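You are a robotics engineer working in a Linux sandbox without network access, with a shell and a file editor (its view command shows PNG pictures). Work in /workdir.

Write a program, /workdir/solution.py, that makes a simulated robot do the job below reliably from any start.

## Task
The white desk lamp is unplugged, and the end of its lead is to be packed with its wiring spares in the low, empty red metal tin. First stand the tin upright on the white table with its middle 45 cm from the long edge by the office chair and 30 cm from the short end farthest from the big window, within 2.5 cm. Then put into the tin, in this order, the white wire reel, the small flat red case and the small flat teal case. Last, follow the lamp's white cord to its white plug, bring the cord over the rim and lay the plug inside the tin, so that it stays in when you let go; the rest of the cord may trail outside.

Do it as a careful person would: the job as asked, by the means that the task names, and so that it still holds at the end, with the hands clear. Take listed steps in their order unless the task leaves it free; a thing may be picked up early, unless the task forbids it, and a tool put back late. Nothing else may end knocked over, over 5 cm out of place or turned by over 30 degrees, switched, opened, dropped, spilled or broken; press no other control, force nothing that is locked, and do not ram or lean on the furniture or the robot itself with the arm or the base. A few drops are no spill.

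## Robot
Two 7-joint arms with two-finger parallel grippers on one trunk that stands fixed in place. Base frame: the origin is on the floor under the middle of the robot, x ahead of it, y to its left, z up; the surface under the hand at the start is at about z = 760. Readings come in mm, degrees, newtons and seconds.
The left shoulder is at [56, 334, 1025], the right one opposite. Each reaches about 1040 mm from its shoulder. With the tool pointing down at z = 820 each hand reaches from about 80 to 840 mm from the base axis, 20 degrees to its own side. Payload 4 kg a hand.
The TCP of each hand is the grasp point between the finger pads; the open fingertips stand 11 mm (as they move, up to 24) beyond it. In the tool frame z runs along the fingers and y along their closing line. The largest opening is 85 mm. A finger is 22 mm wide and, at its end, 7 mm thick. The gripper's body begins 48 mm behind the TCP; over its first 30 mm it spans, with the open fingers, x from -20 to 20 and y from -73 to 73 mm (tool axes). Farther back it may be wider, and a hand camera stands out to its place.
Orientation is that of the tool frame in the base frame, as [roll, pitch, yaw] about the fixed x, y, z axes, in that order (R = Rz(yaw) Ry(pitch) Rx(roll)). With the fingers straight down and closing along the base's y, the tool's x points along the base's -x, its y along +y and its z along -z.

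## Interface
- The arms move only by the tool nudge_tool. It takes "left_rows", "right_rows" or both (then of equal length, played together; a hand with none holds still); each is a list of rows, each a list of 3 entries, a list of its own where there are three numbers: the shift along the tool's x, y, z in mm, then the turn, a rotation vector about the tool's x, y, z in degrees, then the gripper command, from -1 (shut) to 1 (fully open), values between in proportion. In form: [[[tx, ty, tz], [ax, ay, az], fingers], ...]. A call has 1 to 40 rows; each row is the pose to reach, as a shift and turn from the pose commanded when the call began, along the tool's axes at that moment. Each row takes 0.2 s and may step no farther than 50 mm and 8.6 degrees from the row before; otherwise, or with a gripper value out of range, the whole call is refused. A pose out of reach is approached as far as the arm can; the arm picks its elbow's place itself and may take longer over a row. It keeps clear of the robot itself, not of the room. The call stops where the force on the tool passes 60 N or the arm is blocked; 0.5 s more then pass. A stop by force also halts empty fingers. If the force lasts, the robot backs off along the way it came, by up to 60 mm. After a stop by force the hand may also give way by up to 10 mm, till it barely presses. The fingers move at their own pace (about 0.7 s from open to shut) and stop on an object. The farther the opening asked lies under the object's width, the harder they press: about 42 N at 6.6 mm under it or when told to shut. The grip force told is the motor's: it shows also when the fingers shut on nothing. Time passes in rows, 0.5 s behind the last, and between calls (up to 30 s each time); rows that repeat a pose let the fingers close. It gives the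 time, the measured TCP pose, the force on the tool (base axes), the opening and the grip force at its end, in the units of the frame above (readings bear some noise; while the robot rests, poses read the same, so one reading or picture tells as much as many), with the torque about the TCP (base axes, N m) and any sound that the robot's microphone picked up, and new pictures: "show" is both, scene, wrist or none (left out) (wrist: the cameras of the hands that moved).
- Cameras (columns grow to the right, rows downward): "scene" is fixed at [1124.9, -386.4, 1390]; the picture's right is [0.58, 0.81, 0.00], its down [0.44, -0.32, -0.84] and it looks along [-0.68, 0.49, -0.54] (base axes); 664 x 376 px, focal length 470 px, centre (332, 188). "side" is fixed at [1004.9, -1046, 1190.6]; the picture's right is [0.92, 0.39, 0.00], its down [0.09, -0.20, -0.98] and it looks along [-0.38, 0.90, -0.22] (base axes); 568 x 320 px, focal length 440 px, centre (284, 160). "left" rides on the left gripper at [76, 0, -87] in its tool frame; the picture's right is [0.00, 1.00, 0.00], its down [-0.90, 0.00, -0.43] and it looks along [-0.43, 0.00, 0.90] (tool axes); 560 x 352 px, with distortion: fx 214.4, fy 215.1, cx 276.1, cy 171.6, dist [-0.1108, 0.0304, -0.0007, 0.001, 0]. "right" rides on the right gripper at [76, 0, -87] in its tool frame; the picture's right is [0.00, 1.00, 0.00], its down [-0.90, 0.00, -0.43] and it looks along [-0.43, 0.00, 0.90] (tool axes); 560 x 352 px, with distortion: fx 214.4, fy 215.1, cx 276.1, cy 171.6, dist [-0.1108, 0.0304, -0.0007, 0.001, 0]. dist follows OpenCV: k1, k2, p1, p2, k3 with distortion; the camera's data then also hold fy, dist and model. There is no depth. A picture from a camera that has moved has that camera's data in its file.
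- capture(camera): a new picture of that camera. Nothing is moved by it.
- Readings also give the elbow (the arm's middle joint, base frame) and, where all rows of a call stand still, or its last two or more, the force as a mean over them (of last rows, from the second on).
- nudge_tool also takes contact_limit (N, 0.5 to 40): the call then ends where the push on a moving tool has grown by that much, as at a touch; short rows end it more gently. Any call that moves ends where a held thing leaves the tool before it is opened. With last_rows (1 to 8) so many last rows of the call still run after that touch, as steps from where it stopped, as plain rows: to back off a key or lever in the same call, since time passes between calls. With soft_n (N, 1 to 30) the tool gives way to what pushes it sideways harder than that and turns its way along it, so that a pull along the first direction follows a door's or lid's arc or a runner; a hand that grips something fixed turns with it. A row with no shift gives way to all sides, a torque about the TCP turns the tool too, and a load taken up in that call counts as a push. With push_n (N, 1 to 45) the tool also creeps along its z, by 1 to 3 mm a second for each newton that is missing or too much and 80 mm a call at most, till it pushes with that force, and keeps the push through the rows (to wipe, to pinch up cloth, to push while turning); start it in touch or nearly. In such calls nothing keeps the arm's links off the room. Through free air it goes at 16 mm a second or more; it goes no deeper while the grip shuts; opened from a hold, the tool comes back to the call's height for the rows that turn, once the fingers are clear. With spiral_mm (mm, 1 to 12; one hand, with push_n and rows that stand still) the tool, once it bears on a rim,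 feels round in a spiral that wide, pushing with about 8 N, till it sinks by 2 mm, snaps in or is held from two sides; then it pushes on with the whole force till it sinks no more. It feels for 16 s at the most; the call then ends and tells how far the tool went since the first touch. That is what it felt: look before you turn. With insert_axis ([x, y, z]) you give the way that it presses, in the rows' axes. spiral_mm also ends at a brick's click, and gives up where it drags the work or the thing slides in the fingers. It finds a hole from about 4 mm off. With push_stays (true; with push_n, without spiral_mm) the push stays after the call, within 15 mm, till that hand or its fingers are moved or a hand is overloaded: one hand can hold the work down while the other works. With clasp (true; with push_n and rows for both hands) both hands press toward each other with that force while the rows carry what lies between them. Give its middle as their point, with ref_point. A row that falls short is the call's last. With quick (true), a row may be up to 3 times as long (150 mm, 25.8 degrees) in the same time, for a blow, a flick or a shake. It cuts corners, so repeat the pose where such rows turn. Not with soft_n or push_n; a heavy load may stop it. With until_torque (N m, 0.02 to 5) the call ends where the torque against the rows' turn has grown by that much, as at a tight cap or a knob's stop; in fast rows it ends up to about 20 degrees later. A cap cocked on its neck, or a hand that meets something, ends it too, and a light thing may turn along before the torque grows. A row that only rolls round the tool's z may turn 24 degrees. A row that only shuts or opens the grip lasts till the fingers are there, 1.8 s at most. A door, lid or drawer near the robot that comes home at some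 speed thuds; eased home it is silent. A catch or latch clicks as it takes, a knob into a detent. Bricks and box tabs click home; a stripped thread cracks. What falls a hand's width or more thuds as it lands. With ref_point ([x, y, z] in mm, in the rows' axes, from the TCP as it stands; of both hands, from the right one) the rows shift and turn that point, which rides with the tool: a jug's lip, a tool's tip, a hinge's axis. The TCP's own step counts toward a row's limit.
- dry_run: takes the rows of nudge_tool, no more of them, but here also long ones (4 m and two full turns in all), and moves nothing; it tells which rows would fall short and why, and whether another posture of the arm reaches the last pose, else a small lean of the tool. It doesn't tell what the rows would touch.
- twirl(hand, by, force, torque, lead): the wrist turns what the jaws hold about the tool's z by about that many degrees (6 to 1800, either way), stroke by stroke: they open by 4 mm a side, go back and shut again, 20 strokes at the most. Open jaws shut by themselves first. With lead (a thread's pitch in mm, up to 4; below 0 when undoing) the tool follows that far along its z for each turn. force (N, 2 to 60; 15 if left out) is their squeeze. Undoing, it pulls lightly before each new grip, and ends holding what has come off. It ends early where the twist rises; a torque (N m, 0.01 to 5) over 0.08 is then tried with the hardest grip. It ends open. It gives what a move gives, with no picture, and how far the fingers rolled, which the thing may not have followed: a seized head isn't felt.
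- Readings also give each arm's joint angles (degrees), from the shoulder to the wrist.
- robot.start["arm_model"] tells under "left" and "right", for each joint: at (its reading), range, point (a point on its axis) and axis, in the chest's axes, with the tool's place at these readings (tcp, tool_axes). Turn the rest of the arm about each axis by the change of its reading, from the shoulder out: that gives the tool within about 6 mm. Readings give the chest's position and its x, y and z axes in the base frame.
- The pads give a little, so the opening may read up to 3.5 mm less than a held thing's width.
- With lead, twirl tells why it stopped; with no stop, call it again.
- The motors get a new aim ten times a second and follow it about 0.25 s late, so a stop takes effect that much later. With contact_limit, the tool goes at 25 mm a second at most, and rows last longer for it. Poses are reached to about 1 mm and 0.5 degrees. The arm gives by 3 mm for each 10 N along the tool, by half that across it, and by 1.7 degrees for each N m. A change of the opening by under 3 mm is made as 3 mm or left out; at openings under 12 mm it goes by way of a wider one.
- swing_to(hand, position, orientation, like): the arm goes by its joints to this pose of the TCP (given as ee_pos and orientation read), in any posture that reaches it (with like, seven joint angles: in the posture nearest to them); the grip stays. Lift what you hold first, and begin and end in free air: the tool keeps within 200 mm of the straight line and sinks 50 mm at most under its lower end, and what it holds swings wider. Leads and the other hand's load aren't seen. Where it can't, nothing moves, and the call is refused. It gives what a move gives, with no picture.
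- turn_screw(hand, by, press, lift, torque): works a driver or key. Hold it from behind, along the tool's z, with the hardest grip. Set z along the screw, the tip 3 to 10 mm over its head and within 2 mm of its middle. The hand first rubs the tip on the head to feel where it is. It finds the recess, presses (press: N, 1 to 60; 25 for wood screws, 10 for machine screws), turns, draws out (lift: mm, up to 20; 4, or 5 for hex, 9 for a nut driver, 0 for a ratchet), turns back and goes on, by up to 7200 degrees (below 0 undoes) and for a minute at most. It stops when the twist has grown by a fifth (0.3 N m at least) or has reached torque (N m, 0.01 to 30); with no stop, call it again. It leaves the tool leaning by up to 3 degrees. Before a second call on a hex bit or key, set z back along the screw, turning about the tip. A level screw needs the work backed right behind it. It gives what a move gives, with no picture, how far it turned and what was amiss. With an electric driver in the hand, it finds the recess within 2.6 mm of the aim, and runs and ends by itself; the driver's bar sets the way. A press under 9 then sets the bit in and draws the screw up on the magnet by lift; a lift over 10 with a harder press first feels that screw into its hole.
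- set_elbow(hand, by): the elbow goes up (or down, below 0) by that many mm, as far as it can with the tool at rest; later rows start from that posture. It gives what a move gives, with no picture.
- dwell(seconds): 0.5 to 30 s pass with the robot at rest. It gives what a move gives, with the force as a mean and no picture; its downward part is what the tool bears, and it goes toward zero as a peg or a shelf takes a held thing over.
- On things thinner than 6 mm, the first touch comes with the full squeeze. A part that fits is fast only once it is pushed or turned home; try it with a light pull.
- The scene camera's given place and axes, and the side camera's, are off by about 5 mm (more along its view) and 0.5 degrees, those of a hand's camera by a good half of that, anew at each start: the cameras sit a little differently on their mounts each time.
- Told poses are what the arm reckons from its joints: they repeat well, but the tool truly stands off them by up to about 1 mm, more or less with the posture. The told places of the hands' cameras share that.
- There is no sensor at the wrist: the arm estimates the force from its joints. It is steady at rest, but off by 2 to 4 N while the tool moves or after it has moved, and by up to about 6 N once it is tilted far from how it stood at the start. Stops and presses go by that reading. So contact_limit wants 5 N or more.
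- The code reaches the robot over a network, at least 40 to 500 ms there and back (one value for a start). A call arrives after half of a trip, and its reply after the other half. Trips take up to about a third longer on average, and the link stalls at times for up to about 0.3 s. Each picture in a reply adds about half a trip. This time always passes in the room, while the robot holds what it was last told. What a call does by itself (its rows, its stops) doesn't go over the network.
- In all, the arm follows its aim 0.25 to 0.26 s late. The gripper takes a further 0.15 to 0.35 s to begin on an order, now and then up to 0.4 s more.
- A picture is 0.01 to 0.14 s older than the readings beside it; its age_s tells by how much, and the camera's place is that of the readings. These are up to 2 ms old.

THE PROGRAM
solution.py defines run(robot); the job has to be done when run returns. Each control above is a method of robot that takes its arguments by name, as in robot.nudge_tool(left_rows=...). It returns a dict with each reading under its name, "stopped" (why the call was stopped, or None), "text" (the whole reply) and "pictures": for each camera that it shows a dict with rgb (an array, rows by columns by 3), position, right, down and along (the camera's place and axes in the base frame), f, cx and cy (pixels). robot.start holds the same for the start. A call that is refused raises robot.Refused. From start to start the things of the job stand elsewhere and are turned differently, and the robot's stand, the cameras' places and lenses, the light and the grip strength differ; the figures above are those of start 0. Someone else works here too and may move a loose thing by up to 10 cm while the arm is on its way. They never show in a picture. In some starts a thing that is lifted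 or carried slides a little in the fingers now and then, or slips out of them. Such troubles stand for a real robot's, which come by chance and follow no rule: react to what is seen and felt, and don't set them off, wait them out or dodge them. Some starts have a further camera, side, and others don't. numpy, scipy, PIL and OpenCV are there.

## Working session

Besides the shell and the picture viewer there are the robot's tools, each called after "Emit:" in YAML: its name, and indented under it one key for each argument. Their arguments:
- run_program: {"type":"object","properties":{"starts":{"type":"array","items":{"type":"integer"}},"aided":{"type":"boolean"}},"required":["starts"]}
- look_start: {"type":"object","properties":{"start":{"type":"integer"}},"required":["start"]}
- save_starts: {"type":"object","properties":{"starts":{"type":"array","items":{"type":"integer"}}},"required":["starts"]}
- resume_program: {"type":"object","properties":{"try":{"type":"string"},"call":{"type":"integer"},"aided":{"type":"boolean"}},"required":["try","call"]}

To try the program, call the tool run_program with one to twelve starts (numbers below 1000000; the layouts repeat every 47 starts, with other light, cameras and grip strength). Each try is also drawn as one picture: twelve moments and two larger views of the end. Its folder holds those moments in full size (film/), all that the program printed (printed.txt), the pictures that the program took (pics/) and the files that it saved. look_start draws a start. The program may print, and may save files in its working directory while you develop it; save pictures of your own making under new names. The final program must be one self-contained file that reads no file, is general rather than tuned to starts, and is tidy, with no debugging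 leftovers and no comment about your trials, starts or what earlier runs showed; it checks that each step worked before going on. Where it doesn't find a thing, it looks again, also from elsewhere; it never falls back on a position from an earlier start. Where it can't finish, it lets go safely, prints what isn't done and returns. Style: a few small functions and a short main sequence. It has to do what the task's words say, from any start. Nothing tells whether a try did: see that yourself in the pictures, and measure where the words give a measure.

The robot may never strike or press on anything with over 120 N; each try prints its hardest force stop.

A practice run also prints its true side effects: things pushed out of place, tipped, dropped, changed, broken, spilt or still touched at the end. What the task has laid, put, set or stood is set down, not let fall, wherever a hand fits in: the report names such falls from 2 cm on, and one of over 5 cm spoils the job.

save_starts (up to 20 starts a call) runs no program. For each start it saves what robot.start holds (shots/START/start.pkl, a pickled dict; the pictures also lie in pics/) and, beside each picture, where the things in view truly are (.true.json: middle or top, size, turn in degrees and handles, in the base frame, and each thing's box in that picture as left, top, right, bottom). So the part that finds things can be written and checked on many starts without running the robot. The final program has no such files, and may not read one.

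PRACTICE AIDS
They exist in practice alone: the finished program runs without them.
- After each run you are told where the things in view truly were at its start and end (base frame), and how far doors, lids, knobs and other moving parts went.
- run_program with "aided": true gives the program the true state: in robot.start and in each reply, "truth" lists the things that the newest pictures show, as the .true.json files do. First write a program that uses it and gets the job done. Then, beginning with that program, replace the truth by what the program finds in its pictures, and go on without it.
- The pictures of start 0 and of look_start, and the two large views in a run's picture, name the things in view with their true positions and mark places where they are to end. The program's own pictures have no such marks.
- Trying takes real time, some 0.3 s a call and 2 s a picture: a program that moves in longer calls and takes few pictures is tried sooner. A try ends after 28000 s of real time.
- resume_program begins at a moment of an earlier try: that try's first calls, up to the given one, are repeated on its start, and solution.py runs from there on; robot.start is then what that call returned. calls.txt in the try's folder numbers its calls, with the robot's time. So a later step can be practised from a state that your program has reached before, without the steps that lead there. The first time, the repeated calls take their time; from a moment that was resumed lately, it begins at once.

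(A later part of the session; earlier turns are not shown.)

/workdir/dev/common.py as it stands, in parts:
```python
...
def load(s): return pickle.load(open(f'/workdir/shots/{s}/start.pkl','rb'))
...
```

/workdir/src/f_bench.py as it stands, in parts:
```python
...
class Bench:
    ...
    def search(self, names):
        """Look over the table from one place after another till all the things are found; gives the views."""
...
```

```bash
cd /workdir; cat src/f_bench.py src/g_handle.py; cat dev/endtruth.py dev/n.sh dev/lampt.py; ls
```

```text
# ---------------------------------------------------------------- what is known, and getting about

Load = namedtuple("Load", "name pose least")  # a held thing, its pose in the tool frame, the least opening on it


def block_of(name, pose):
    kind = KINDS[name]
    middle = [*pose.p[:2], pose.p[2] if name == "plug" else pose.p[2] + kind.half[2]]
    return Block(upright(middle, heading_of(pose.R[:, 0])), np.array(kind.half), kind.rounding)


def room(arm, poses, opening, blocks):
    """The gap round the hand at each pose; far below zero where the arm can't take the pose."""
    gaps, able = np.full(len(poses.p), -100.0), arm.reaches(poses)
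    sideways, below = clearance(Pose(poses.p[able], poses.R[able]), hand_balls(opening), blocks)
    gaps[able] = np.where(below > 0, sideways, -100)
    return gaps


def laden_balls(arm):
    """Balls that fill the hand and what it holds."""
    balls = hand_balls(max(arm.asked, arm.opening))
    if not arm.load:
        return balls
    body = block_of(arm.load.name, upright((0, 0, 0), 0))
    corners = body.pose.p + (body.half - body.half[2]) * list(product((-1, 1), (-1, 1), [0]))
    radius = body.half[2] + 18 * arm.holds("plug")
    return np.r_[balls, np.c_[arm.load.pose.p + corners @ arm.load.pose.R.T, [radius] * 4]]


def ways_to(arm, goal):
    """Ways to the pose, as lists of their corners: straight, over the things or drawn back."""
    def turning_points(pose):
        back = unit((SHOULDER[arm.side] - pose.p) * [1, 1, 0])
        return [shifted(pose, max(TABLE + height - pose.p[2], 0) * UP + far * back)
                for height, far in [(0, 0), (90, 0), (140, 0), (90, 120), (180, 120), (200, 240)]]

    if np.linalg.norm(goal.p - arm.pose.p) < 50 and angle_between(goal, arm.pose) < 10:
        yield [goal]
        return
    for first, last in product(turning_points(arm.pose), turning_points(goal)):
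        middle = (first.p + last.p) / 2
        yield [first, last, goal]
        yield [first, Pose(middle, attitude(arm.bearing(middle), 25)), last, goal]


def viewpoints(arm, point, down, far, aside):
    """Poses that show the point from about that steeply above, that far off and that much aside: eyes, poses, costs.

    From afar the point is in the picture's middle; from close by it may be off it, to spare the wrist."""
    close = far < 250
    changes = np.array(list(product((0, -10, 10, -20, 20, -35, 35, -50, 50), (0, -8, 8, -16, 16, -24, -32),
                                    (0, 30, 60, 100), (0, 0.5, 1) if close else [0], range(0, 1 + 60 * close, 10))))
    swing, dip, further, straighten, lower = changes.T
    swing, slope = aside + swing, down + dip
    eyes = point - (far + further)[:, None] * turn("ZY", arm.bearing(point) + swing, slope)[..., 0]
    R = attitude(arm.bearing(point) + swing * (1 - straighten), 90 + CAMERA_TILT - slope - lower)
    poses = Pose(eyes - R @ CAMERA, R)
    up, across, ahead = (unit(point - eyes)[:, None] @ R @ turn("y", -CAMERA_TILT))[:, 0].T
    askance = np.maximum(np.maximum(np.abs(across) / 0.75, np.abs(up - 0.22 * ahead) / 0.3) - ahead, 0)
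    return eyes, poses, np.abs(changes) @ [1, 1.2, 0.25, 2, 0.1] + 300 * askance + 30 * close * arm.straightness(poses)


class Bench:
    """The arms, the table, where the things on it were last seen and which ones are in the tin."""

    def __init__(self, robot):
        self.left, self.right = Arm(robot, "left"), Arm(robot, "right")
        self.views = [arm.view(robot.start["pictures"][arm.side]) for arm in (self.left, self.right)]
        self.table, self.surveyed, self.packed = None, False, []
        self.things, self.lost = {}, {}  # the poses that hold, and those in doubt, of which the hands still keep clear
        self.cord, self.tugged = np.zeros((0, 3)), False  # the cord near the plug, and whether it may have been moved
        self.layings, self.berths = 0, []  # how often the plug was let go in the tin, and the poses meant for it
        self.mendings = 0  # how often the tin was set right with the plug in it
        self.balked = []  # the tool's poses in grips that failed

    def spot(self, x, y, z=0.0):
        return self.table.p + self.table.R @ [x, y, z]

    @property
    def goal(self):
        return self.spot(*GOAL)

    def lead(self, plugs):
        """How much cord it takes from the lamp to the plug's sleeve."""
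        return np.linalg.norm(plugs.p + 45 * plugs.R[..., 0] - self.spot(*CORD_ROOT), axis=-1)

    def blocks(self, but=()):
        fixed = [Block(compose(self.table, upright(middle, yaw)), np.array(half), rounding)
                 for middle, half, yaw, rounding in [*FURNISHING.values()] + [TURNED_HEAD] * self.tugged]
        return fixed + [block_of(name, pose) for name, pose in (self.lost | self.things).items() if name not in but]

    def travel(self, arm, goal):
        """Go to the pose by the shortest way that leaves room and doesn't pull on the cord."""
        def lead(poses):
            tethered = arm.holds("plug") or (arm.holds("tin") and self.layings)
            return self.lead(compose(poses, arm.load.pose)) if tethered else 0

        def cost(way):
            poses = batch(path(start, way, 30, 10))
            gaps, below = clearance(poses, balls, blocks)
            pull = np.maximum(lead(poses) - max(lead(start), lead(goal)) - 10, 0)
            squeeze = np.maximum(30 - np.minimum(gaps, below + 10), 0) ** 2 / 30
            return (1 + 8 * ~arm.reaches(poses) + 3 * arm.straightness(poses) + squeeze + pull).sum()

        start, balls, blocks = arm.pose, laden_balls(arm), self.blocks()
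        way = min(ways_to(arm, goal), key=cost)
        corners = [pose for pose in way if np.linalg.norm(pose.p - start.p) * np.linalg.norm(pose.p - goal.p) > 1]
        for pose in corners + [goal]:
            arm.move(pose)
            arm.raise_elbow()

    def unwind(self, arm):
        if arm.wound:
            self.travel(arm, arm.home)
            arm.swing_home()

    def look_at(self, point, down, far, aside=0.0):
        """The left hand's view of the point, from where there is room and nothing is in the way."""
        arm = self.left
        eyes, poses, costs = viewpoints(arm, point, down, far, aside)
        blocks = [block for block in self.blocks() if distance_to(block, point) > 15]
        free = np.min([distance_to(block, np.linspace(point, eyes, 20)).min(0) for block in blocks], axis=0)
        costs += 2 * np.maximum(28 - free, 0) + 10 * np.maximum(25 - room(arm, poses, 85, self.blocks()), 0)
        arm.asked = arm.asked if arm.load else 85
        self.travel(arm, Pose(poses.p[costs.argmin()], poses.R[costs.argmin()]))
        return arm.look()

    def image_for(self, view, name):
        tone = KINDS[name].tone
        if name == "tin" or "tin" not in self.things:
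            return view.maps[tone]
        return view.without(tone, self.things["tin"].p + np.r_[circle(55, 60, 16), circle(46, 0, 16)][:, :3])

    def notice(self, view, name):
        """Look for the thing all over the table in the view, and note its pose if it is there."""
        kind, image = KINDS[name], self.image_for(view, name)
        places = spots(view, image, kind.spot, 2 * kind.half[2], self.table, WORK_AREA, 8 if name == "reel" else 3)
        pose, score = fit(view, image, name, places) if len(places) else (None, 0)
        if score > kind.sure:
            self.things[name] = pose
        return score > kind.sure

    def confirm(self, view, name, within, shown=0.8):
        """Check that the thing, of which that share should show, lies as last seen; note its pose more exactly."""
        def unmoved(pose, limit):
            return apart(pose.p, before.p) < limit and not ("case" in name and angle_between(before, pose) > 20)

        before = self.lost[name] = self.things.pop(name)
        pose, score = fit(view, self.image_for(view, name), name, before.p[None], 4.0)
        if score > shown * KINDS[name].sure and unmoved(pose, min(within, 12)):
            self.things[name] = pose
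        elif not (self.notice(view, name) and unmoved(self.things[name], within)):
            raise Trouble(f"the {name} isn't as it was last seen")

    def search(self, names):
        """Look over the table from one place after another till all the things are found; gives the views."""
        views = []
        for x, y, down, far in LOOKOUTS:
            missing = [name for name in names if name not in self.things]
            if not missing:
                break
            views.append(self.look_at(self.spot(x, y), down, far))
            for name in missing:
                self.notice(views[-1], name)
        return views

    def where(self, name):
        if name not in self.things:
            find_plug(self) if name == "plug" else self.search([name])
        if name not in self.things:
            raise Trouble(f"the {name} is not to be seen")
        return self.things[name]


# ---------------------------------------------------------------- choosing a grip, taking and setting down

# Both poses are the tool's in the thing's frame: as the jaws come round it, and once they have squared it.
Grip = namedtuple("Grip", "entry hold opening width cost")
Plan = namedtuple("Plan", "arm grip target mark")


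def fingers_at(tip, R, width):
    return backed(Pose(np.array(tip, float), R), fingertip(width))


def tin_grips(opening, height):
    """The tin is taken by its wall, on the hand's right or left, the fingertips reaching down to that height."""
    for heading, tilt, side in product(range(0, 360, 15), (15, 22, 30, 38), (-1, 1)):
        tip = (0, (41 + height / 9) * side, height)
        hold = compose(upright((0, 0, 0), heading), fingers_at(tip, attitude(0, tilt, -9 * side), 2))
        yield Grip(hold, hold, opening, 6, 0)


def spare_grips(name, tilts, either_way=False):
    """The reel is taken from any side, a case by its ends or, if either way will do, also by its sides."""
    headings = range(0, 360, 15) if name == "reel" else range(0, 360, 90 if either_way else 180)
    for heading, tilt, play in product(headings, tilts, (22, 12)):
        width = 38 if "case" in name and heading % 180 else KINDS[name].width
        ahead = min(tilt / 4 - (6 if name == "reel" else 10), 0)
        tip = (ahead, 0, 13 if name == "reel" else max(6.5, 2.5 + 11 * np.sin(np.radians(tilt))))
        hold = compose(upright((0, 0, 0), heading), fingers_at(tip, attitude(0, tilt), width))
        yield Grip(hold, hold, width + play, width, 12 - play / 2)


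def ease(arm, poses, opening, blocks):
    """How well the hand can come to the poses: by the room round it, an easy wrist and a steep tool, camera on top."""
    gaps = np.minimum(room(arm, poses, opening, blocks), room(arm, backed(poses, 50), opening, blocks))
    rise, lean, pitch = np.degrees(np.arcsin(0.999 * poses.R[:, 2].T))
    strain = arm.twist(poses) / 30 + 3 * arm.straightness(poses) + (90 + pitch) / 8 + np.maximum(pitch + 40, 0) / 2
    strain += np.abs(lean) / 5 + np.maximum(-10 - rise, 0) / 2
    return np.where(gaps > -2, np.minimum(gaps, 15) - strain, -np.inf)


def likeness(poses, others):
    """For each of the others, a cost for the poses that are much like it."""
    return [np.maximum(15 - np.linalg.norm(poses.p - other.p, axis=1) / 2 - angle_between(other, poses) / 3, 0)
            for other in others]


def plan_move(bench, name, grips, targets, arms, blocks=None):
    """The best arm, grip and target (from pairs of a pose and its cost), or None if none will do.

    The hand has to keep clear of the other things, or of the blocks given for the thing's place and for the target."""
    thing, grips, picks = bench.where(name), list(grips), []
    here, there = blocks or [bench.blocks([name])] * 2
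    if not targets:
        return None
    for arm, opening in product(arms, {grip.opening for grip in grips}):
        alike = [grip for grip in grips if grip.opening == opening]
        entries = compose(thing, batch(grip.entry for grip in alike))
        marks = ease(arm, entries, opening, here) - 6 * (arm is bench.right) - sum(likeness(entries, bench.balked))
        picks += [(mark - grip.cost, arm, grip) for mark, grip in zip(marks, alike) if mark > -np.inf]
    places, costs = batch(pose for pose, _ in targets), np.array([cost for _, cost in targets])
    plan, tried = None, set()
    for mark, arm, grip in sorted(picks, key=lambda pick: -pick[0]):
        if (arm, id(grip.hold)) in tried or (plan and mark + 15 - costs.min() < plan.mark):
            continue
        tried.add((arm, id(grip.hold)))
        marks = mark + ease(arm, compose(places, grip.hold), grip.width + 10, there) - costs
        if marks.max() > (plan.mark if plan else -np.inf):
            plan = Plan(arm, grip, targets[marks.argmax()][0], marks.max())
    return plan


def take(bench, name, plan):
    """Grip the thing and lift it, looking at it again before and after the fingers come round it."""
    arm, grip = plan.arm, plan.grip
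    check = confirm_plug if name == "plug" else Bench.confirm
    arm.asked = 85
    bench.unwind(arm)
    bench.travel(arm, backed(compose(bench.things[name], grip.entry), 65))
    check(bench, arm.look(), name, 20)
    entry = compose(bench.things[name], grip.entry)
    arm.grip(grip.opening)
    arm.move(backed(entry, 42))
    bench.balked.append(entry)
    if arm.feel(entry) > 5:
        raise Trouble(f"the fingers met something at the {name}")
    if name != "plug":
        bench.confirm(arm.look(), name, 7)
    else: arm.look()  # DEV
    width = arm.grip(0)
    del bench.things[name]
    if not (width > 2.5 if name == "plug" else abs(width - grip.width) < 5):
        arm.grip(grip.opening)
        raise Trouble(f"the grip on the {name} is {width:.0f} mm wide")
    bench.balked.pop()
    bench.lost.pop(name, None)
    arm.load = Load(name, inverse(grip.hold), width / 2 if name == "tin" else width / 3)
    arm.move(shifted(arm.pose, (45 if name == "plug" else 30) * UP), step=10)


def let_go(arm, play):
    """Open the jaws by that much and draw them back, from the plug far enough to clear its cord."""
    away = backed(arm.pose, 100 if arm.holds("plug") else 55)
    arm.grip(arm.opening + play)
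    arm.move(away, step=10)


def set_down(bench, arm, target):
    """Lower the held thing till the table bears it, and let go."""
    name, pose = arm.load.name, compose(target, inverse(arm.load.pose))
    bench.travel(arm, shifted(pose, 25 * UP))
    arm.feel(shifted(pose, -5 * UP))
    let_go(arm, 18)
    bench.things[name] = target


def free_spots(bench, name):
    """Poses on the near part of the table, clear of the other things and the goal, that suit the left hand."""
    others = [pose.p for other, pose in bench.things.items() if other != name] + [bench.goal]
    places = [bench.spot(x, y) for x, y in product(range(90, 400, 60), range(90, 340, 60))]
    gaps = [min(apart(place, other) for other in others) for place in places]
    costs = [max(170 - gap, 0) / 10 + apart(place, bench.spot(200, 200)) / 50 for place, gap in zip(places, gaps)]
    return [(upright(place, bench.left.bearing(place) + flip), cost)
            for place, gap, cost in zip(places, gaps, costs) if gap > 115 for flip in (0, 180)]


def fetch_near(bench, name):
    """Bring a spare, with either hand, to where the left hand can take it well."""
    grips = spare_grips(name, (5, 15, 25, 35, 45), either_way=True)
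    plan = plan_move(bench, name, grips, free_spots(bench, name), [bench.left, bench.right])
    if plan is None:
        raise Trouble(f"no hand can get at the {name}")
    if plan.arm is bench.right:
        bench.travel(bench.left, bench.left.home)
    take(bench, name, plan)
    set_down(bench, plan.arm, plan.target)
    if plan.arm is bench.right:
        bench.travel(bench.right, bench.right.home)


def tin_frame(bench):
    """The tin's place, with x towards the wall by which the spares are stacked."""
    return upright(bench.where("tin").p, bench.left.bearing(bench.goal) - 35)


def check_tin(bench):
    """Look into the tin from above and note where it stands; gives the view."""
    view = bench.look_at(bench.where("tin").p + 40 * UP, 80, 220)
    bench.confirm(view, "tin", 45)
    return view

_B = []
_init = Bench.__init__
def _binit(self, robot): _init(self, robot); _B.append(self)
Bench.__init__ = _binit
def RESUME(robot):
    _run(robot); robot.capture(camera="scene"); b = _B[0]
    if TRUTH: print("END", rel(b, "plug"), "lamp", TRUTH.get("desk lamp", {}).get("yaw", 999) + 45, "layings", b.layings)
#!/bin/bash
# compact notes: n.sh run from to
sed -e 's/_run_module_as_main>_run_code>//; s/_run>//; s/g>//g; s/>follow//; s/; the commanded pose.*//; s/the force on the tool changed by as much as was asked/touch/' /workdir/runs/$1/notes.txt | grep -v ' pic ' | sed -n "${2:-1},${3:-999}p" | cut -c1-215
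import pickle,sys,glob,numpy as np
for pat in sys.argv[1:]:
  for d in sorted(glob.glob('/workdir/runs/'+pat)):
    L=pickle.load(open(d+'/log.pkl','rb')); c0=None; last=None; s=''
    for n,w,o in L:
        for t in o.get('truth') or []:
            if t['name']=='desk lamp':
                c=np.array(t['centre'][:2]); 
                if c0 is None: c0=c
                v=(round(t['yaw']+45),round(np.linalg.norm(c-c0)))
                if last is None or abs(v[0]-last[0])>2 or abs(v[1]-last[1])>4: s+=f" | {n} {w.split('>')[-2] if 'look_at' not in w else w.split('>')[-3]} {v}" if last else ''; last=v
    print(d[-12:],'L%d'%(int(d.split('start')[1])%47),s)
dev
pics
runs
shots
solution.py
src
start0
tmp
```

```bash
cd /workdir; cat dev/wrap_.py dev/rec.py; ls runs | tail -40; bash dev/n.sh $(ls runs | grep ^042 | head -1) | grep -E 'plan.*strain|in tin|short|TROUBLE'
```

```text
_run = run
def rel(bench, n):
    t = TRUTH.get(n)
    if not t or "tin" not in TRUTH: return ""
    R = turn("z", bench.left.bearing(bench.goal) - 35)
    return f"{n} {np.round((np.array(t['centre']) - np.r_[TRUTH['tin']['centre'][:2], 760]) @ R).astype(int).tolist()} t{t['tilt']}"
def _logged(f):
    def g(*a, **k):
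        note(">>", f.__name__, *[x for x in a if isinstance(x, str)])
        try: r = f(*a, **k)
        finally:
            b = a[0]
            if f.__name__ in ("check_tin",) and TRUTH: note("   in tin:", *[rel(b, n) for n in (*SPARES, "plug")], "tin-goal", np.array(TRUTH["tin"]["centre"][:2]) - b.goal[:2], "tilt", TRUTH["tin"]["tilt"])
        if f.__name__ == "plan_move": note("   plan", r and (r.arm.side, r.grip.opening, round(float(r.grip.cost), 1), ((r.target.p - b.table.p) @ b.table.R).round().tolist(), "mark", round(float(r.mark), 1)), describe(b, r) if r and a[1] == "plug" else "")
        return r
    return g
for _n in ("stand_tin", "pack", "lay_plug", "fetch_plug", "fetch_near", "find_plug", "check_tin", "plan_move", "inspect_tin"):
    globals()[_n] = _logged(globals()[_n])
_fit_plug = fit_plug
def fit_plug(views, place, *a, **k):
    r = _fit_plug(views, place, *a, **k)
    if sys._getframe(1).f_code.co_name == "inspect_plug":
        b = sys._getframe(1).f_locals["bench"]; t = TRUTH.get("plug")
        note("   plug", (r[0].p - b.table.p) @ b.table.R, "boot", heading_of(r[0].R[:, 0]) + 45, "pitch", np.degrees(np.arcsin(r[0].R[2, 0])), "roll", np.degrees(np.arcsin(r[0].R[2, 1])), "up", r[0].R[2, 2], "score", r[1] * 100, *(["err", r[0].p - 9.5 * r[0].R[:, 2] - t["centre"], wrap(heading_of(r[0].R[:, 1]) - t["yaw"]), "tilt", t["tilt"]] if t else []))
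    return r
import sys
_fit = fit
def fit(view, image, name, places, *a):
    pose, score = _fit(view, image, name, places, *a)
    t = TRUTH.get(name)
    note("   fit", name, len(places), round(score * 100), pose.p[:2], *(["err", pose.p[:2] - t["centre"][:2], wrap(heading_of(pose.R[:, 0]) - t["yaw"] - 90) * ("case" in name)] if t else []))
    return pose, score
def run(robot):
    robot = Recorder(robot)
    try: RESUME(robot) if RESUME else _run(robot)
    finally: robot.save()
RESUME = None

def describe(b, r):
    e = compose(b.things["plug"], r.grip.entry); h = r.grip.hold; tip = backed(h, -fingertip(r.grip.width)).p @ h.R
    s = f"{ {35:'side',39:'end',24:'face',8:'sleeve',4:'CORD'}[int(r.grip.width)] } askew {angle_between(h, r.grip.entry):.0f} tip {tip[0]:.0f},{tip[2]:.0f} tilt {np.degrees(np.arccos(-e.R[2, 2])):.0f} lean {np.degrees(np.arcsin(e.R[2, 1])):.0f} twist {b.left.twist(e):.0f} gap {room(b.left, batch([e]), r.grip.opening, b.blocks(['plug']))[0]:.0f}"
    if "tin" in b.things and apart(r.target.p, b.things["tin"].p) < 40:
        Q = tin_frame(b).R.T @ r.target.R; t = compose(r.target, h)
        s += f" BERTH yaw {heading_of(Q[:, 0]):.0f} dip {np.degrees(np.arcsin(.9999*Q[2, 0])):.0f} roll {np.degrees(np.arctan2(Q[2, 1], Q[2, 2])):.0f} tilt {np.degrees(np.arccos(-t.R[2, 2])):.0f} lean {np.degrees(np.arcsin(t.R[2, 1])):.0f} twist {b.left.twist(t):.0f}"
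    return s + f" strain {cord_strain(b, b.things['plug'], r.target):.0f}"


# DEV ONLY
import pickle, time
LOG = []
TRUTH = {}
NAMES = {"scrap tin": "tin", "wire reel": "reel", "clip case": "red case", "washer case": "teal case", "desk lamp plug": "plug"}
_notes = open("notes.txt", "w")
def note(*a):
    s = " ".join(str(np.round(x, 1)) if isinstance(x, (np.ndarray, float, np.floating)) else str(x) for x in a)
    _notes.write(s + "\n"); _notes.flush()
class Recorder:
    def __init__(s, robot):
        s.r = robot; s.start = robot.start; s.Refused = robot.Refused; s.n = 0; s.tag = "start"; s.keep(robot.start, "start", {})
    def keep(s, o, name, kw):
        import inspect
        who = ">".join(f.function for f in inspect.stack(0)[2:9][::-1] if f.function not in ("play", "call", "<module>", "run", "main", "<lambda>"))
        for t in o.get("truth") or []:
            TRUTH[NAMES.get(t["name"], t["name"])] = t
        if o.get("pictures"):
            LOG.append((s.n, who, o)); note(s.n, "pic", list(o["pictures"]), who)
        elif "left_ee_pos" in o:
            side = "right" if "right_rows" in kw or kw.get("hand") == "right" else "left"
            note(s.n, who, side[0], "t", o["time_s"], o[side + "_ee_pos"], o[side + "_orientation"], "F", o[side + "_ft_force"], "w", o[side + "_grip_width"], o[side + "_grasp_force"], [round(j) for j in o[side + "_joint angles"]], round(o[side + "_elbow"][2]), o["stopped"] or "", [l for l in o["text"].split("\n") if "sound" in l or "heard" in l] or "")
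    def __getattr__(s, name):
        def call(*a, **kw):
            o = getattr(s.r, name)(*a, **kw); s.n += 1; s.keep(o, name, kw); return o
        return call
    def save(s):
        pickle.dump(LOG, open("log.pkl", "wb"))
038_start269
038_start270
039_start286
039_start293
039_start299
039_start302
039_start307
039_start310
039_start312
039_start317
040_start329
040_start332
040_start335
040_start338
040_start341
040_start344
040_start347
040_start350
040_start353
040_start356
040_start359
040_start362
041_start353
041_start400
041_start447
041_start494
042_start353
042_start377
042_start378
042_start380
042_start381
042_start383
042_start384
042_start386
042_start387
042_start400
042_start447
042_start494
043_start400
044_start386
   in tin: reel [143, -306, 10] t0 red case [-90, -411, 7] t0 teal case [125, -143, 7] t0 plug [-146, 410, 20] t23 tin-goal [-1.4  3. ] tilt 0
short 1.0
   in tin: reel [12, -1, 14] t0 red case [-91, -410, 7] t0 teal case [123, -142, 7] t0 plug [-148, 411, 20] t23 tin-goal [-1.4  1. ] tilt 0
short 0.9
   in tin: reel [12, -1, 14] t0 red case [13, 0, 31] t0 teal case [122, -142, 7] t0 plug [-149, 411, 20] t23 tin-goal [-0.4  0. ] tilt 0
short 1.5
   in tin: reel [12, -1, 14] t0 red case [14, 0, 31] t0 teal case [16, -1, 45] t0 plug [-149, 411, 20] t23 tin-goal [-0.4  0. ] tilt 0
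   plan ('left', 78, 44.0, [280.0, 452.0, 65.0], 'mark', -92.8) end askew 18 tip 10,-8 tilt 77 lean 5 twist 45 gap 11 BERTH yaw 165 dip 15 roll 30 tilt 44 lean -15 twist 27 strain 107
   plan ('left', 40, 48.0, [175.0, 618.0, 32.0], 'mark', -87.8) CORD askew 0 tip -39,-16 tilt 50 lean 0 twist 22 gap 19 strain 9
   plan ('left', 60, 9.2, [280.0, 452.0, 59.0], 'mark', -25.1) side askew 0 tip 0,-8 tilt 51 lean -3 twist 33 gap 27 BERTH yaw -0 dip 75 roll -135 tilt 22 lean -11 twist 5 strain 37
short 18.0 predicted 55.7
   in tin: reel [12, 0, 14] t0 red case [13, 2, 31] t0 teal case [16, 2, 45] t1 plug [-26, -4, 69] t113 tin-goal [5.6 2. ] tilt 0
   plug in tin [-27.4  -5.7  73.7] body [-21.5   0.7  70. ] cord [0.2 0.3 0.9] top [ 0.6  0.7 -0.4] 179.8 white [100.]
TROUBLE the plug doesn't lie down in the tin
   in tin: reel [12, 0, 14] t0 red case [13, 2, 31] t0 teal case [16, 2, 45] t1 plug [-26, -4, 69] t113 tin-goal [5.6 2. ] tilt 0
   plug in tin [-27.7  -5.7  73.9] body [-21.9   0.8  70.2] cord [0.2 0.3 0.9] top [ 0.6  0.7 -0.4] 179.0 white [100.]
   plan ('left', 60, 5.3, [283.0, 458.0, 59.0], 'mark', -33.8) side askew 0 tip 10,-4 tilt 20 lean 4 twist 16 gap 16 BERTH yaw -0 dip 75 roll 165 tilt 28 lean 4 twist 49 strain 65
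short 10.4 predicted 54.5
   in tin: reel [12, 0, 14] t0 red case [14, 1, 31] t0 teal case [17, 1, 45] t0 plug [-23, -2, 55] t101 tin-goal [5.6 0. ] tilt 0
   plug in tin [-24.8  -3.   60.5] body [-15.5  -1.8  58.9] cord [-0.2  0.  -1. ] top [ 1.   0.1 -0.2] 137.6 white [100.]
```

```bash
cd /workdir; cat > dev/mine.py <<'E'
import glob,re,sys,numpy as np
rows=[]
for d in sorted(glob.glob('/workdir/runs/0[234]*')):
    try: L=open(d+'/notes.txt').read().split('\n')
    except: continue
    cur=None; nl=0
    for l in L:
        m=re.search(r"\) (\w+) askew (\d+).*BERTH yaw (-?\d+) dip (-?\d+) roll (-?\d+) tilt (\d+).*strain (\d+)",l)
        if m: cur=dict(run=d.split('/')[-1],grip=m[1],yaw=int(m[3]),dip=int(m[4]),roll=int(m[5]),strain=int(m[7]),short=None); continue
        m=re.match(r"short ([\d.]+) predicted ([\d.]+)",l)
        if m and cur: cur['short']=float(m[1]); cur['pred']=float(m[2]); continue
        if 'TROUBLE' in l and cur and cur['short'] is None: cur=None
        m=re.search(r"plug in tin \[([^\]]*)\] body \[([^\]]*)\]",l)
        if m and cur and cur['short'] is not None:
            b=[float(x) for x in m[2].split()]; cur['h']=b[2]; cur['xy']=b[:2]; nl+=1; cur['n']=nl; rows.append(cur); cur=None
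import pickle; pickle.dump(rows,open('/workdir/tmp/mine.pkl','wb'))
print(len(rows), sorted({r['run'][:3] for r in rows}))
rows=[r for r in rows if r['run'][:3]>=sys.argv[1]]
for r in sorted(rows,key=lambda r:(r['dip']>=60,abs(r['yaw']))): print(r['run'][:3],'L%02d'%(int(r['run'][9:])%47),r['n'],r['grip'][:4],'y',r['yaw'],'d',r['dip'],'r',r['roll'],'s',r['strain'],'p',round(r['pred']),'sh',round(r['short']),'h',round(r['h']))
E
python dev/mine.py 035
```

```text
124 ['021', '022', '027', '032', '033', '034', '035', '036', '037', '038', '039', '041', '042']
035 L11 1 side y 0 d 15 r 0 s 54 p 59 sh 9 h 72
036 L19 1 side y 0 d 15 r 0 s 50 p 59 sh 5 h 60
036 L20 1 face y 0 d 30 r 90 s 151 p 61 sh 10 h 64
036 L21 1 side y 0 d 15 r 0 s 148 p 59 sh 8 h 65
036 L25 1 side y 0 d 30 r 0 s 55 p 62 sh 5 h 64
036 L28 1 side y 0 d 15 r 0 s 42 p 59 sh 8 h 62
037 L10 1 side y 0 d 15 r 0 s 54 p 59 sh 8 h 67
037 L31 1 side y 0 d 15 r 0 s 36 p 59 sh 16 h 73
037 L32 1 side y 0 d 15 r 0 s 43 p 59 sh 6 h 73
038 L00 1 side y 0 d 15 r 0 s 119 p 59 sh 4 h 61
038 L14 1 side y 0 d 30 r 15 s 27 p 62 sh 10 h 62
038 L15 1 side y 0 d 15 r 0 s 58 p 59 sh 10 h 66
038 L34 1 slee y 0 d 30 r -15 s 20 p 60 sh 12 h 68
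039 L11 1 side y 0 d 15 r 0 s 56 p 59 sh 8 h 68
039 L25 1 slee y 0 d 30 r -15 s 53 p 60 sh 8 h 63
039 L28 1 side y 0 d 15 r 0 s 41 p 59 sh 6 h 60
039 L30 1 slee y 0 d 30 r 0 s 25 p 62 sh 10 h 68
042 L10 1 side y 0 d 15 r 0 s 41 p 59 sh 21 h 73
042 L11 1 side y 0 d 15 r 0 s 54 p 59 sh 8 h 71
036 L24 1 side y -15 d 15 r 15 s 61 p 64 sh 4 h 63
042 L07 1 face y -15 d 30 r 90 s 107 p 62 sh 5 h 79
038 L03 1 side y 30 d 30 r 15 s 40 p 64 sh 8 h 71
042 L07 2 end y 30 d 15 r 75 s 46 p 63 sh 12 h 76
042 L24 1 slee y -30 d 30 r -45 s 106 p 63 sh 8 h 67
035 L11 2 side y 75 d 15 r 0 s 47 p 59 sh 14 h 64
035 L16 1 side y 75 d 15 r 0 s 61 p 59 sh 13 h 67
036 L20 3 slee y 75 d 45 r 15 s 73 p 54 sh 17 h 66
037 L32 2 side y 75 d 15 r 0 s 54 p 59 sh 22 h 72
041 L24 3 side y 75 d 45 r 0 s 50 p 56 sh 23 h 82
042 L08 1 slee y 75 d 45 r 15 s 68 p 54 sh 19 h 72
042 L08 2 side y 75 d 45 r 0 s 21 p 56 sh 23 h 64
042 L10 2 side y 75 d 15 r 0 s 79 p 59 sh 22 h 76
035 L00 1 side y 90 d 15 r 0 s 60 p 52 sh 26 h 68
035 L02 1 side y 90 d 15 r 0 s 8 p 52 sh 10 h 57
035 L04 1 side y 90 d 15 r 0 s 8 p 52 sh 18 h 64
035 L07 1 side y -90 d 30 r 0 s 40 p 52 sh 19 h 60
035 L17 1 side y 90 d 15 r 0 s 56 p 52 sh 20 h 66
035 L18 1 side y 90 d 15 r 0 s 15 p 52 sh 23 h 68
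037 L31 2 side y 90 d 15 r 0 s 73 p 52 sh 22 h 69
037 L32 3 side y 90 d 15 r 15 s 39 p 52 sh 28 h 67
038 L05 1 side y 90 d 15 r 0 s 19 p 52 sh 20 h 68
038 L06 1 side y 90 d 15 r 0 s 10 p 52 sh 19 h 66
038 L09 1 side y 90 d 15 r 0 s 53 p 52 sh 21 h 70
038 L35 1 side y 90 d 15 r 0 s 57 p 52 sh 13 h 62
039 L04 1 side y 90 d 15 r 0 s 8 p 52 sh 18 h 62
039 L17 1 side y 90 d 15 r 0 s 57 p 52 sh 24 h 64
039 L35 1 side y 90 d 15 r 0 s 59 p 52 sh 23 h 67
041 L24 2 side y 90 d 45 r 0 s 62 p 56 sh 12 h 70
041 L24 2 side y 90 d 45 r 0 s 72 p 56 sh 12 h 73
042 L02 1 side y 90 d 15 r 0 s 11 p 52 sh 20 h 65
042 L04 1 side y 90 d 15 r 0 s 9 p 52 sh 19 h 64
042 L05 1 side y 90 d 15 r 0 s 18 p 52 sh 23 h 68
042 L07 3 end y 90 d 15 r 15 s 106 p 52 sh 25 h 72
042 L10 3 side y 90 d 15 r 0 s 70 p 52 sh 27 h 75
037 L07 1 face y -120 d 15 r 90 s 26 p 63 sh 16 h 71
038 L00 2 slee y 120 d 30 r -60 s 53 p 60 sh 9 h 66
039 L20 1 end y 150 d 15 r 30 s 86 p 65 sh 14 h 71
037 L07 2 end y 165 d 15 r 30 s 93 p 62 sh 20 h 66
038 L01 1 end y 165 d 15 r 30 s 90 p 62 sh 20 h 71
042 L01 1 end y 165 d 0 r 15 s 85 p 62 sh 10 h 66
042 L07 4 end y 165 d 15 r 30 s 126 p 62 sh 18 h 62
036 L22 1 side y 180 d 0 r 0 s 27 p 62 sh 14 h 70
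036 L23 1 side y 180 d 15 r 0 s 65 p 57 sh 18 h 64
036 L26 1 side y 180 d 15 r 0 s 35 p 57 sh 24 h 66
036 L27 1 side y 180 d 15 r 0 s 36 p 57 sh 16 h 66
036 L29 1 side y 180 d 15 r 0 s 116 p 57 sh 21 h 69
036 L07 1 side y 180 d 15 r 0 s 78 p 57 sh 18 h 67
038 L01 2 side y 180 d 15 r 0 s 35 p 57 sh 17 h 66
038 L33 1 side y 180 d 15 r 0 s 43 p 57 sh 22 h 66
041 L24 1 side y 180 d 0 r 0 s 49 p 62 sh 22 h 74
041 L24 4 side y 180 d 15 r 0 s 6 p 57 sh 25 h 73
041 L24 1 side y 180 d 0 r 0 s 41 p 62 sh 21 h 73
041 L24 2 side y 180 d 30 r 0 s 17 p 59 sh 11 h 70
041 L24 1 side y 180 d 0 r 0 s 40 p 62 sh 21 h 69
041 L24 1 side y 180 d 0 r 0 s 51 p 62 sh 22 h 71
041 L24 3 side y 180 d 15 r 0 s 27 p 57 sh 22 h 70
042 L24 1 side y 180 d 30 r 0 s 30 p 59 sh 13 h 67
042 L24 1 side y 180 d 0 r 0 s 62 p 62 sh 22 h 68
036 L20 2 slee y 0 d 75 r 150 s 4 p 55 sh 14 h 65
042 L24 1 side y 0 d 75 r -135 s 37 p 56 sh 18 h 70
042 L24 2 side y 0 d 75 r 165 s 65 p 54 sh 10 h 59
037 L12 1 face y 15 d 75 r -45 s 34 p 59 sh 7 h 50
037 L08 1 face y 75 d 60 r -75 s 34 p 60 sh 9 h 57
037 L29 1 slee y -75 d 60 r 0 s 18 p 54 sh 13 h 64
038 L03 2 slee y 75 d 75 r -75 s 40 p 56 sh 21 h 56
038 L30 1 slee y -75 d 60 r 0 s 33 p 54 sh 19 h 61
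037 L13 1 slee y -105 d 75 r 75 s 42 p 57 sh 15 h 57
038 L30 2 slee y -117 d 89 r 63 s 7 p 52 sh 24 h 51
```

```bash
cd /workdir; bash dev/n.sh 042_start378 | grep -E 'plan.*strain|in tin|short|TROUBLE' | tail -6; grep -n "plug in tin" -B22 -A8 src/c_zplug.py; grep -n "def plug_middle" -A5 src/*.py
```

```text
   plan ('left', 66, 22.8, [279.0, 459.0, 69.0], 'mark', -45.3) end askew 8 tip -15,-4 tilt 39 lean 13 twist 47 gap 11 BERTH yaw 75 dip 0 roll -45 tilt 9 lean 0 twist 129 strain 49
   plan ('left', 66, 14.7, [169.0, 641.0, 32.0], 'mark', -64.0) end askew 0 tip -15,4 tilt 39 lean 8 twist 37 gap 3 strain 7
   plan ('left', 60, 9.5, [279.0, 459.0, 59.0], 'mark', -5.0) side askew 8 tip 10,0 tilt 17 lean 2 twist 15 gap 30 BERTH yaw 90 dip 15 roll 0 tilt 27 lean 0 twist 54 strain 11
short 20.2 predicted 51.6
   in tin: reel [14, 0, 14] t0 red case [13, 0, 31] t0 teal case [15, -1, 45] t0 plug [-19, 9, 52] t8 tin-goal [9.6 6.1] tilt 0
   plug in tin [-18.4   7.7  55.9] body [-20.8   7.7  65.1] cord [0.3 0.9 0.1] top [-0.3 -0.   1. ] 200.2 white [100.]
134-    level = np.nanmedian(sample(view.maps["grey"], view.project(tin.p + circle(75, 0, 40)[:, :3])))
135-    view = copy(view)
136-    view.grey = np.float32(0.3 * np.clip(np.exp(view.grey - level), 0.2, 1.3))
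137-    view.maps = {"grey": view.grey}
138-    view.hide(view.hidden)
139-    return view
140-
141-
142-def whiteness(view, C, R):
143-    """For each pose of the plug, how much of its body is white in the whitened view."""
144-    points = C[:, None] + np.array(list(product((-13, 0, 13), (-11, 0, 11), (-5, 7)))) @ R.transpose(0, 2, 1)
145-    return np.clip(np.nan_to_num(sample(view.grey, view.project(points)) - 0.15) / 0.06, 0, 1).mean(1)
146-
147-
148-def fit_plug_at_tin(views, tin):
149-    """The pose of the plug in or on the tin, or None; its whole body has to be white, as a case's label is too."""
150-    def bonus(C, R):
151-        return np.mean([whiteness(view, C, R) for view in views], axis=0) - 1 + 0.1 * R[:, 2, 2]
152-
153-    views = [whitened(view, tin) for view in views]
154-    fits = [fit_plug(views, tin.p + tin.R @ place, bonus) for place in [(-22, 0, 52), (-10, 0, 70), (20, 0, 70)]]
155-    pose, score = max(fits, key=lambda found: found[1])
156:    note("   plug in tin", (pose.p - 9.5 * pose.R[:, 2] - tin.p) @ tin.R, "body", (pose.p - tin.p) @ tin.R, "cord", pose.R[:, 0] @ tin.R, "top", pose.R[:, 2] @ tin.R, score * 100, "white", whiteness(views[-1], *batch([pose])) * 100)
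157-    return pose if score > 1.1 and whiteness(views[-1], *batch([pose])) > 0.6 else None
158-
159-
160-def plug_distance(plug, points):
161-    """Signed distance of points from the plug's body."""
162-    q = np.abs((points - plug.p) @ plug.R) - PLUG_CORE
163-    return np.linalg.norm(np.maximum(q, 0), axis=-1) - PLUG_BEVEL
164-
src/c_zplug.py:78:def plug_middle(plugs):
src/c_zplug.py-79-    """The middle of the whole plug, its pins included."""
src/c_zplug.py-80-    return plugs.p - 9.5 * plugs.R[..., 2]
src/c_zplug.py-81-
src/c_zplug.py-82-
src/c_zplug.py-83-def plug_foot(C, R):
```

```bash
cd /workdir; sed -i 's/b=\[float(x) for x in m\[2\].split()\]/b=[float(x) for x in m[1].split()]/' dev/mine.py; python dev/mine.py 021 | awk 'NR>1{print}' | python -c "
import sys,collections,numpy as np
g=collections.defaultdict(list)
for l in sys.stdin:
    f=l.split(); g[(int(f[7])>=60,abs(int(f[5])),int(f[7]),int(f[9]),int(f[13]))].append((int(f[-1]),f[1]))
for k in sorted(g): print(k[1:], ' '.join(f'{h}({L})' for h,L in sorted(g[k])))
"
```

```text
(0, 0, 0, 61) 56(L32)
(0, 15, 0, 59) 51(L19) 51(L28) 52(L00) 53(L15) 53(L28) 54(L32) 56(L21) 57(L15) 58(L14) 59(L10) 59(L11) 62(L10) 62(L11) 62(L11) 63(L10) 63(L10) 64(L31) 64(L31) 64(L32) 66(L10) 67(L31)
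(0, 30, -15, 60) 54(L25) 60(L34)
(0, 30, 0, 62) 54(L25) 58(L32) 59(L30)
(0, 30, 15, 62) 53(L14)
(0, 30, 90, 61) 65(L20)
(15, 15, 15, 64) 54(L24)
(15, 30, 90, 62) 82(L07)
(30, 15, 75, 63) 77(L07)
(30, 30, -45, 63) 61(L24)
(30, 30, 15, 64) 62(L03)
(60, 30, 0, 68) 67(L31)
(75, 15, 0, 58) 61(L32)
(75, 15, 0, 59) 53(L31) 55(L11) 57(L16) 63(L32) 66(L32) 67(L10)
(75, 30, 10, 61) 46(L32)
(75, 45, 0, 56) 55(L08) 61(L10) 72(L24)
(75, 45, 15, 54) 55(L08) 58(L20) 65(L08)
(90, 15, 0, 52) 48(L02) 50(L05) 53(L04) 53(L35) 54(L04) 54(L35) 55(L04) 55(L17) 56(L02) 57(L06) 57(L17) 58(L06) 58(L09) 58(L18) 58(L35) 59(L00) 59(L05) 59(L05) 59(L31) 60(L10) 61(L09) 62(L10) 62(L31) 66(L10) 68(L31)
(90, 15, 15, 52) 58(L32) 71(L07)
(90, 30, 0, 52) 52(L07)
(90, 45, 0, 54) 52(L12) 54(L13)
(90, 45, 0, 56) 63(L24) 64(L24)
(105, 15, 0, 64) 61(L31)
(120, 15, 90, 63) 69(L07)
(120, 30, -60, 60) 56(L00)
(150, 15, 30, 65) 63(L20)
(165, 0, 15, 62) 57(L01)
(165, 15, 30, 62) 57(L07) 62(L01) 70(L07)
(180, 0, 0, 62) 54(L01) 60(L24) 61(L22) 62(L24) 63(L24) 65(L24) 66(L24)
(180, 15, 0, 57) 57(L23) 57(L26) 57(L27) 58(L07) 58(L33) 60(L01) 60(L29) 61(L24) 65(L24) 68(L31)
(180, 30, 0, 59) 58(L24) 62(L24)
(0, 75, -135, 56) 74(L24)
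(0, 75, 0, 60) 74(L14)
(0, 75, 150, 55) 66(L20)
(0, 75, 165, 54) 60(L24)
(15, 75, -45, 59) 52(L12)
(19, 89, -19, 52) 60(L31)
(75, 60, -75, 60) 59(L08)
(75, 60, 0, 54) 48(L30) 59(L29) 60(L30)
(75, 75, -75, 56) 58(L03)
(75, 75, 0, 57) 62(L14)
(90, 60, 0, 58) 57(L03)
(105, 75, 75, 57) 60(L13)
(108, 89, 90, 52) 58(L14)
(117, 89, 63, 52) 54(L30)
```

```bash
cd /workdir; python dev/lampt.py '04[12]*' '03[5-9]*' 2>&1 | grep '|' | cut -c1-420
```

```text
041_start353 L24  | 149 lower_plug (21, 28)
041_start400 L24  | 118 cord_views (4, 4) | 152 lower_plug (23, 30)
041_start447 L24  | 160 lower_plug (21, 28)
041_start494 L24  | 154 lower_plug (20, 26)
042_start353 L24  | 127 inspect_plug (16, 20) | 198 lower_plug (22, 28)
042_start386 L10  | 150 inspect_plug (9, 11) | 173 lower_plug (40, 55)
042_start400 L24  | 124 inspect_plug (13, 15) | 145 lower_plug (32, 41)
042_start447 L24  | 125 inspect_plug (10, 12)
042_start494 L24  | 126 inspect_plug (10, 11) | 148 lower_plug (24, 30)
035_start148 L7  | 113 lower_plug (28, 40)
036_start163 L22  | 142 lower_plug (3, 3)
036_start168 L27  | 194 lower_plug (19, 24)
036_start170 L29  | 206 inspect_plug (4, 3) | 224 lower_plug (19, 24)
036_start195 L7  | 112 lower_plug (23, 33) | 120 check_tin (43, 63) | 124 inspect_tin (63, 91) | 255 inspect_plug (67, 94)
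037_start198 L10  | 138 lower_plug (4, 3)
037_start201 L13  | 150 lower_plug (12, 14)
037_start217 L29  | 184 lower_plug (12, 12)
037_start219 L31  | 246 lower_plug (16, 19)
037_start220 L32  | 55 goal_is_bare (9, 11) | 168 lower_plug (14, 18)
037_start242 L7  | 130 lower_plug (19, 20)
038_start235 L0  | 287 check_tin (6, 4)
038_start238 L3  | 164 lower_plug (19, 24)
038_start249 L14  | 147 lower_plug (18, 22)
038_start265 L30  | 242 lower_plug (13, 13)
038_start270 L35  | 235 check_tin (22, 27)
039_start312 L30  | 177 lower_plug (3, 3)
```

```bash
cd /workdir; cat > dev/mine2.py <<'E'
import glob,re,sys,numpy as np,pickle,collections
out=collections.defaultdict(list); first={}
for d in sorted(glob.glob('/workdir/runs/03[5-9]*')+glob.glob('/workdir/runs/04[12]*')):
    try: L=open(d+'/notes.txt').read().split('\n')
    except: continue
    lay=int(d.split('start')[1])%47
    s=''
    for l in L:
        m=re.search(r"^   plug \[([^\]]*)\] boot (-?[\d.]+) .*score ([\d.]+)",l)
        if m and lay not in first and float(m[3])>100:
            p=np.array([float(x) for x in m[1].split()]); h=float(m[2])
            v=np.array([480,760])-p[:2]; first[lay]=(p[:2].round().astype(int).tolist(), round(np.linalg.norm(v)), round((h-np.degrees(np.arctan2(v[1],v[0]))+180)%360-180))
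        m=re.search(r"BERTH yaw (-?\d+) dip (-?\d+)",l)
        if m: cur=f"{m[1]}/{m[2]}"
        if re.match(r"short ([\d.]+) predicted",l): s+=' '+cur
        m=re.search(r"in tin:.*plug \[(-?\d+), (-?\d+), (\d+)\]",l)
        if m and s and s[-1]!=')' and abs(int(m[1]))<50 and abs(int(m[2]))<50: s+=f"({m[3]})"
    lamp=0
    for n,w,o in pickle.load(open(d+'/log.pkl','rb')):
        for t in o.get('truth') or []:
            if t['name']=='desk lamp': lamp=round(t['yaw']+45)
    out[lay].append(f"{s} lamp{lamp}")
for k in sorted(out,key=lambda k:first.get(k,(0,0,0))[2]): print('L%02d'%k,first.get(k),' |'.join(out[k]))
E
python dev/mine2.py
```

```text
L07 ([200, 797], 282, -173)  -90/30(51) lamp28 | 180/15 lamp67 | -120/15(66) 165/15(55) lamp19 | -15/30(78) 30/15(74) 90/15(68) 165/15(67) lamp0
L23 ([248, 838], 245, -163)  180/15(53) lamp0
L24 ([185, 865], 313, -158)  -15/15(52) lamp0 | 180/0(61) 90/45(62) 75/45(69) 180/15(60) lamp21 | 180/0(62) 180/30(58) lamp23 | 180/0(61) lamp21 | 180/0(60) 90/45(63) 180/15(60) lamp20 | -0/75(69) -0/75(55) lamp22 | 180/30(53) lamp32 | -30/30(61) lamp10 | 180/0(57) lamp24
L29 ([182, 871], 318, -149)  180/15(55) lamp19 | -75/60(57) lamp12
L13 ([186, 880], 318, -134)  -105/75(54) lamp12
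L15 ([240, 554], 316, -124)  0/15(53) lamp0
L12 ([188, 877], 315, -122)  15/75(50) lamp0
L30 ([196, 896], 315, -112)  -75/60(57) -117/89(51) lamp13 | 0/30(55) lamp3
L03 ([194, 897], 317, -106)  0/30 30/30(57) 75/75(53) lamp19
L31 ([428, 528], 238, -96)  -0/15(60) 90/15(57) lamp16
L34 ([197, 895], 314, -92)  -0/30(57) lamp0
L25 ([433, 485], 279, -90)  -0/30(51) lamp0 | 0/30(52) lamp0
L14 ([195, 897], 316, -84)  -0/30(49) lamp18
L10 ([413, 551], 220, -82)  0/15(55) lamp4 | 0/15(60) 75/15(66) 90/15(63) lamp40
L32 ([315, 569], 252, -73)  0/15(61) 75/15(60) 90/15(55) lamp14
L16 ([143, 532], 407, -29)  75/15(52) lamp0
L28 ([163, 474], 427, -26)  0/15(50) lamp0 | -0/15(50) lamp0
L11 ([232, 558], 320, -13)  -0/15(60) 75/15(52) lamp0 | -0/15(55) lamp0 | -0/15(61) lamp0
L08 ([186, 883], 319, 3)  75/60(55) lamp0 | 75/45(66) 0/30 75/45(53) lamp0
L19 ([288, 351], 452, 11)  0/15(50) lamp0
L02 ([188, 876], 315, 27)  90/15(45) lamp0 | 90/15(52) lamp0
L04 ([186, 876], 316, 30)  90/15(52) lamp0 | 90/15(51) lamp0 | 90/15(52) lamp0
L06 ([302, 572], 259, 32)  90/15(55) lamp0
L05 ([80, 576], 441, 35)  90/15(54) lamp0 | 90/15(57) lamp0
L18 ([185, 876], 317, 41)  90/15(53) lamp0
L00 ([396, 492], 281, 60)  90/15(54) lamp0 | -0/15 120/30(52) lamp6
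L17 ([139, 516], 419, 72)  90/15(54) lamp0 | 90/15(52) lamp0
L09 ([192, 882], 313, 80)  90/15(57) lamp0
L35 ([191, 889], 316, 83)  90/15(49) lamp22 | 90/15(56) lamp0
L26 ([211, 571], 329, 84)  180/15(54) lamp0
L33 ([138, 518], 419, 97)  180/15(53) lamp0
L27 ([395, 554], 223, 111)  180/15(54) lamp19
L22 ([398, 464], 307, 116)  180/0(57) lamp3
L21 ([188, 892], 320, 120)  0/15(55) lamp0
L20 ([186, 877], 316, 144)  0/30(63) 0/75(63) 75/45(53) lamp0 | 150/15(61) lamp0
L01 ([276, 864], 229, 177)  165/15(59) 180/15(57) lamp0 | 165/-0(56) lamp0
```

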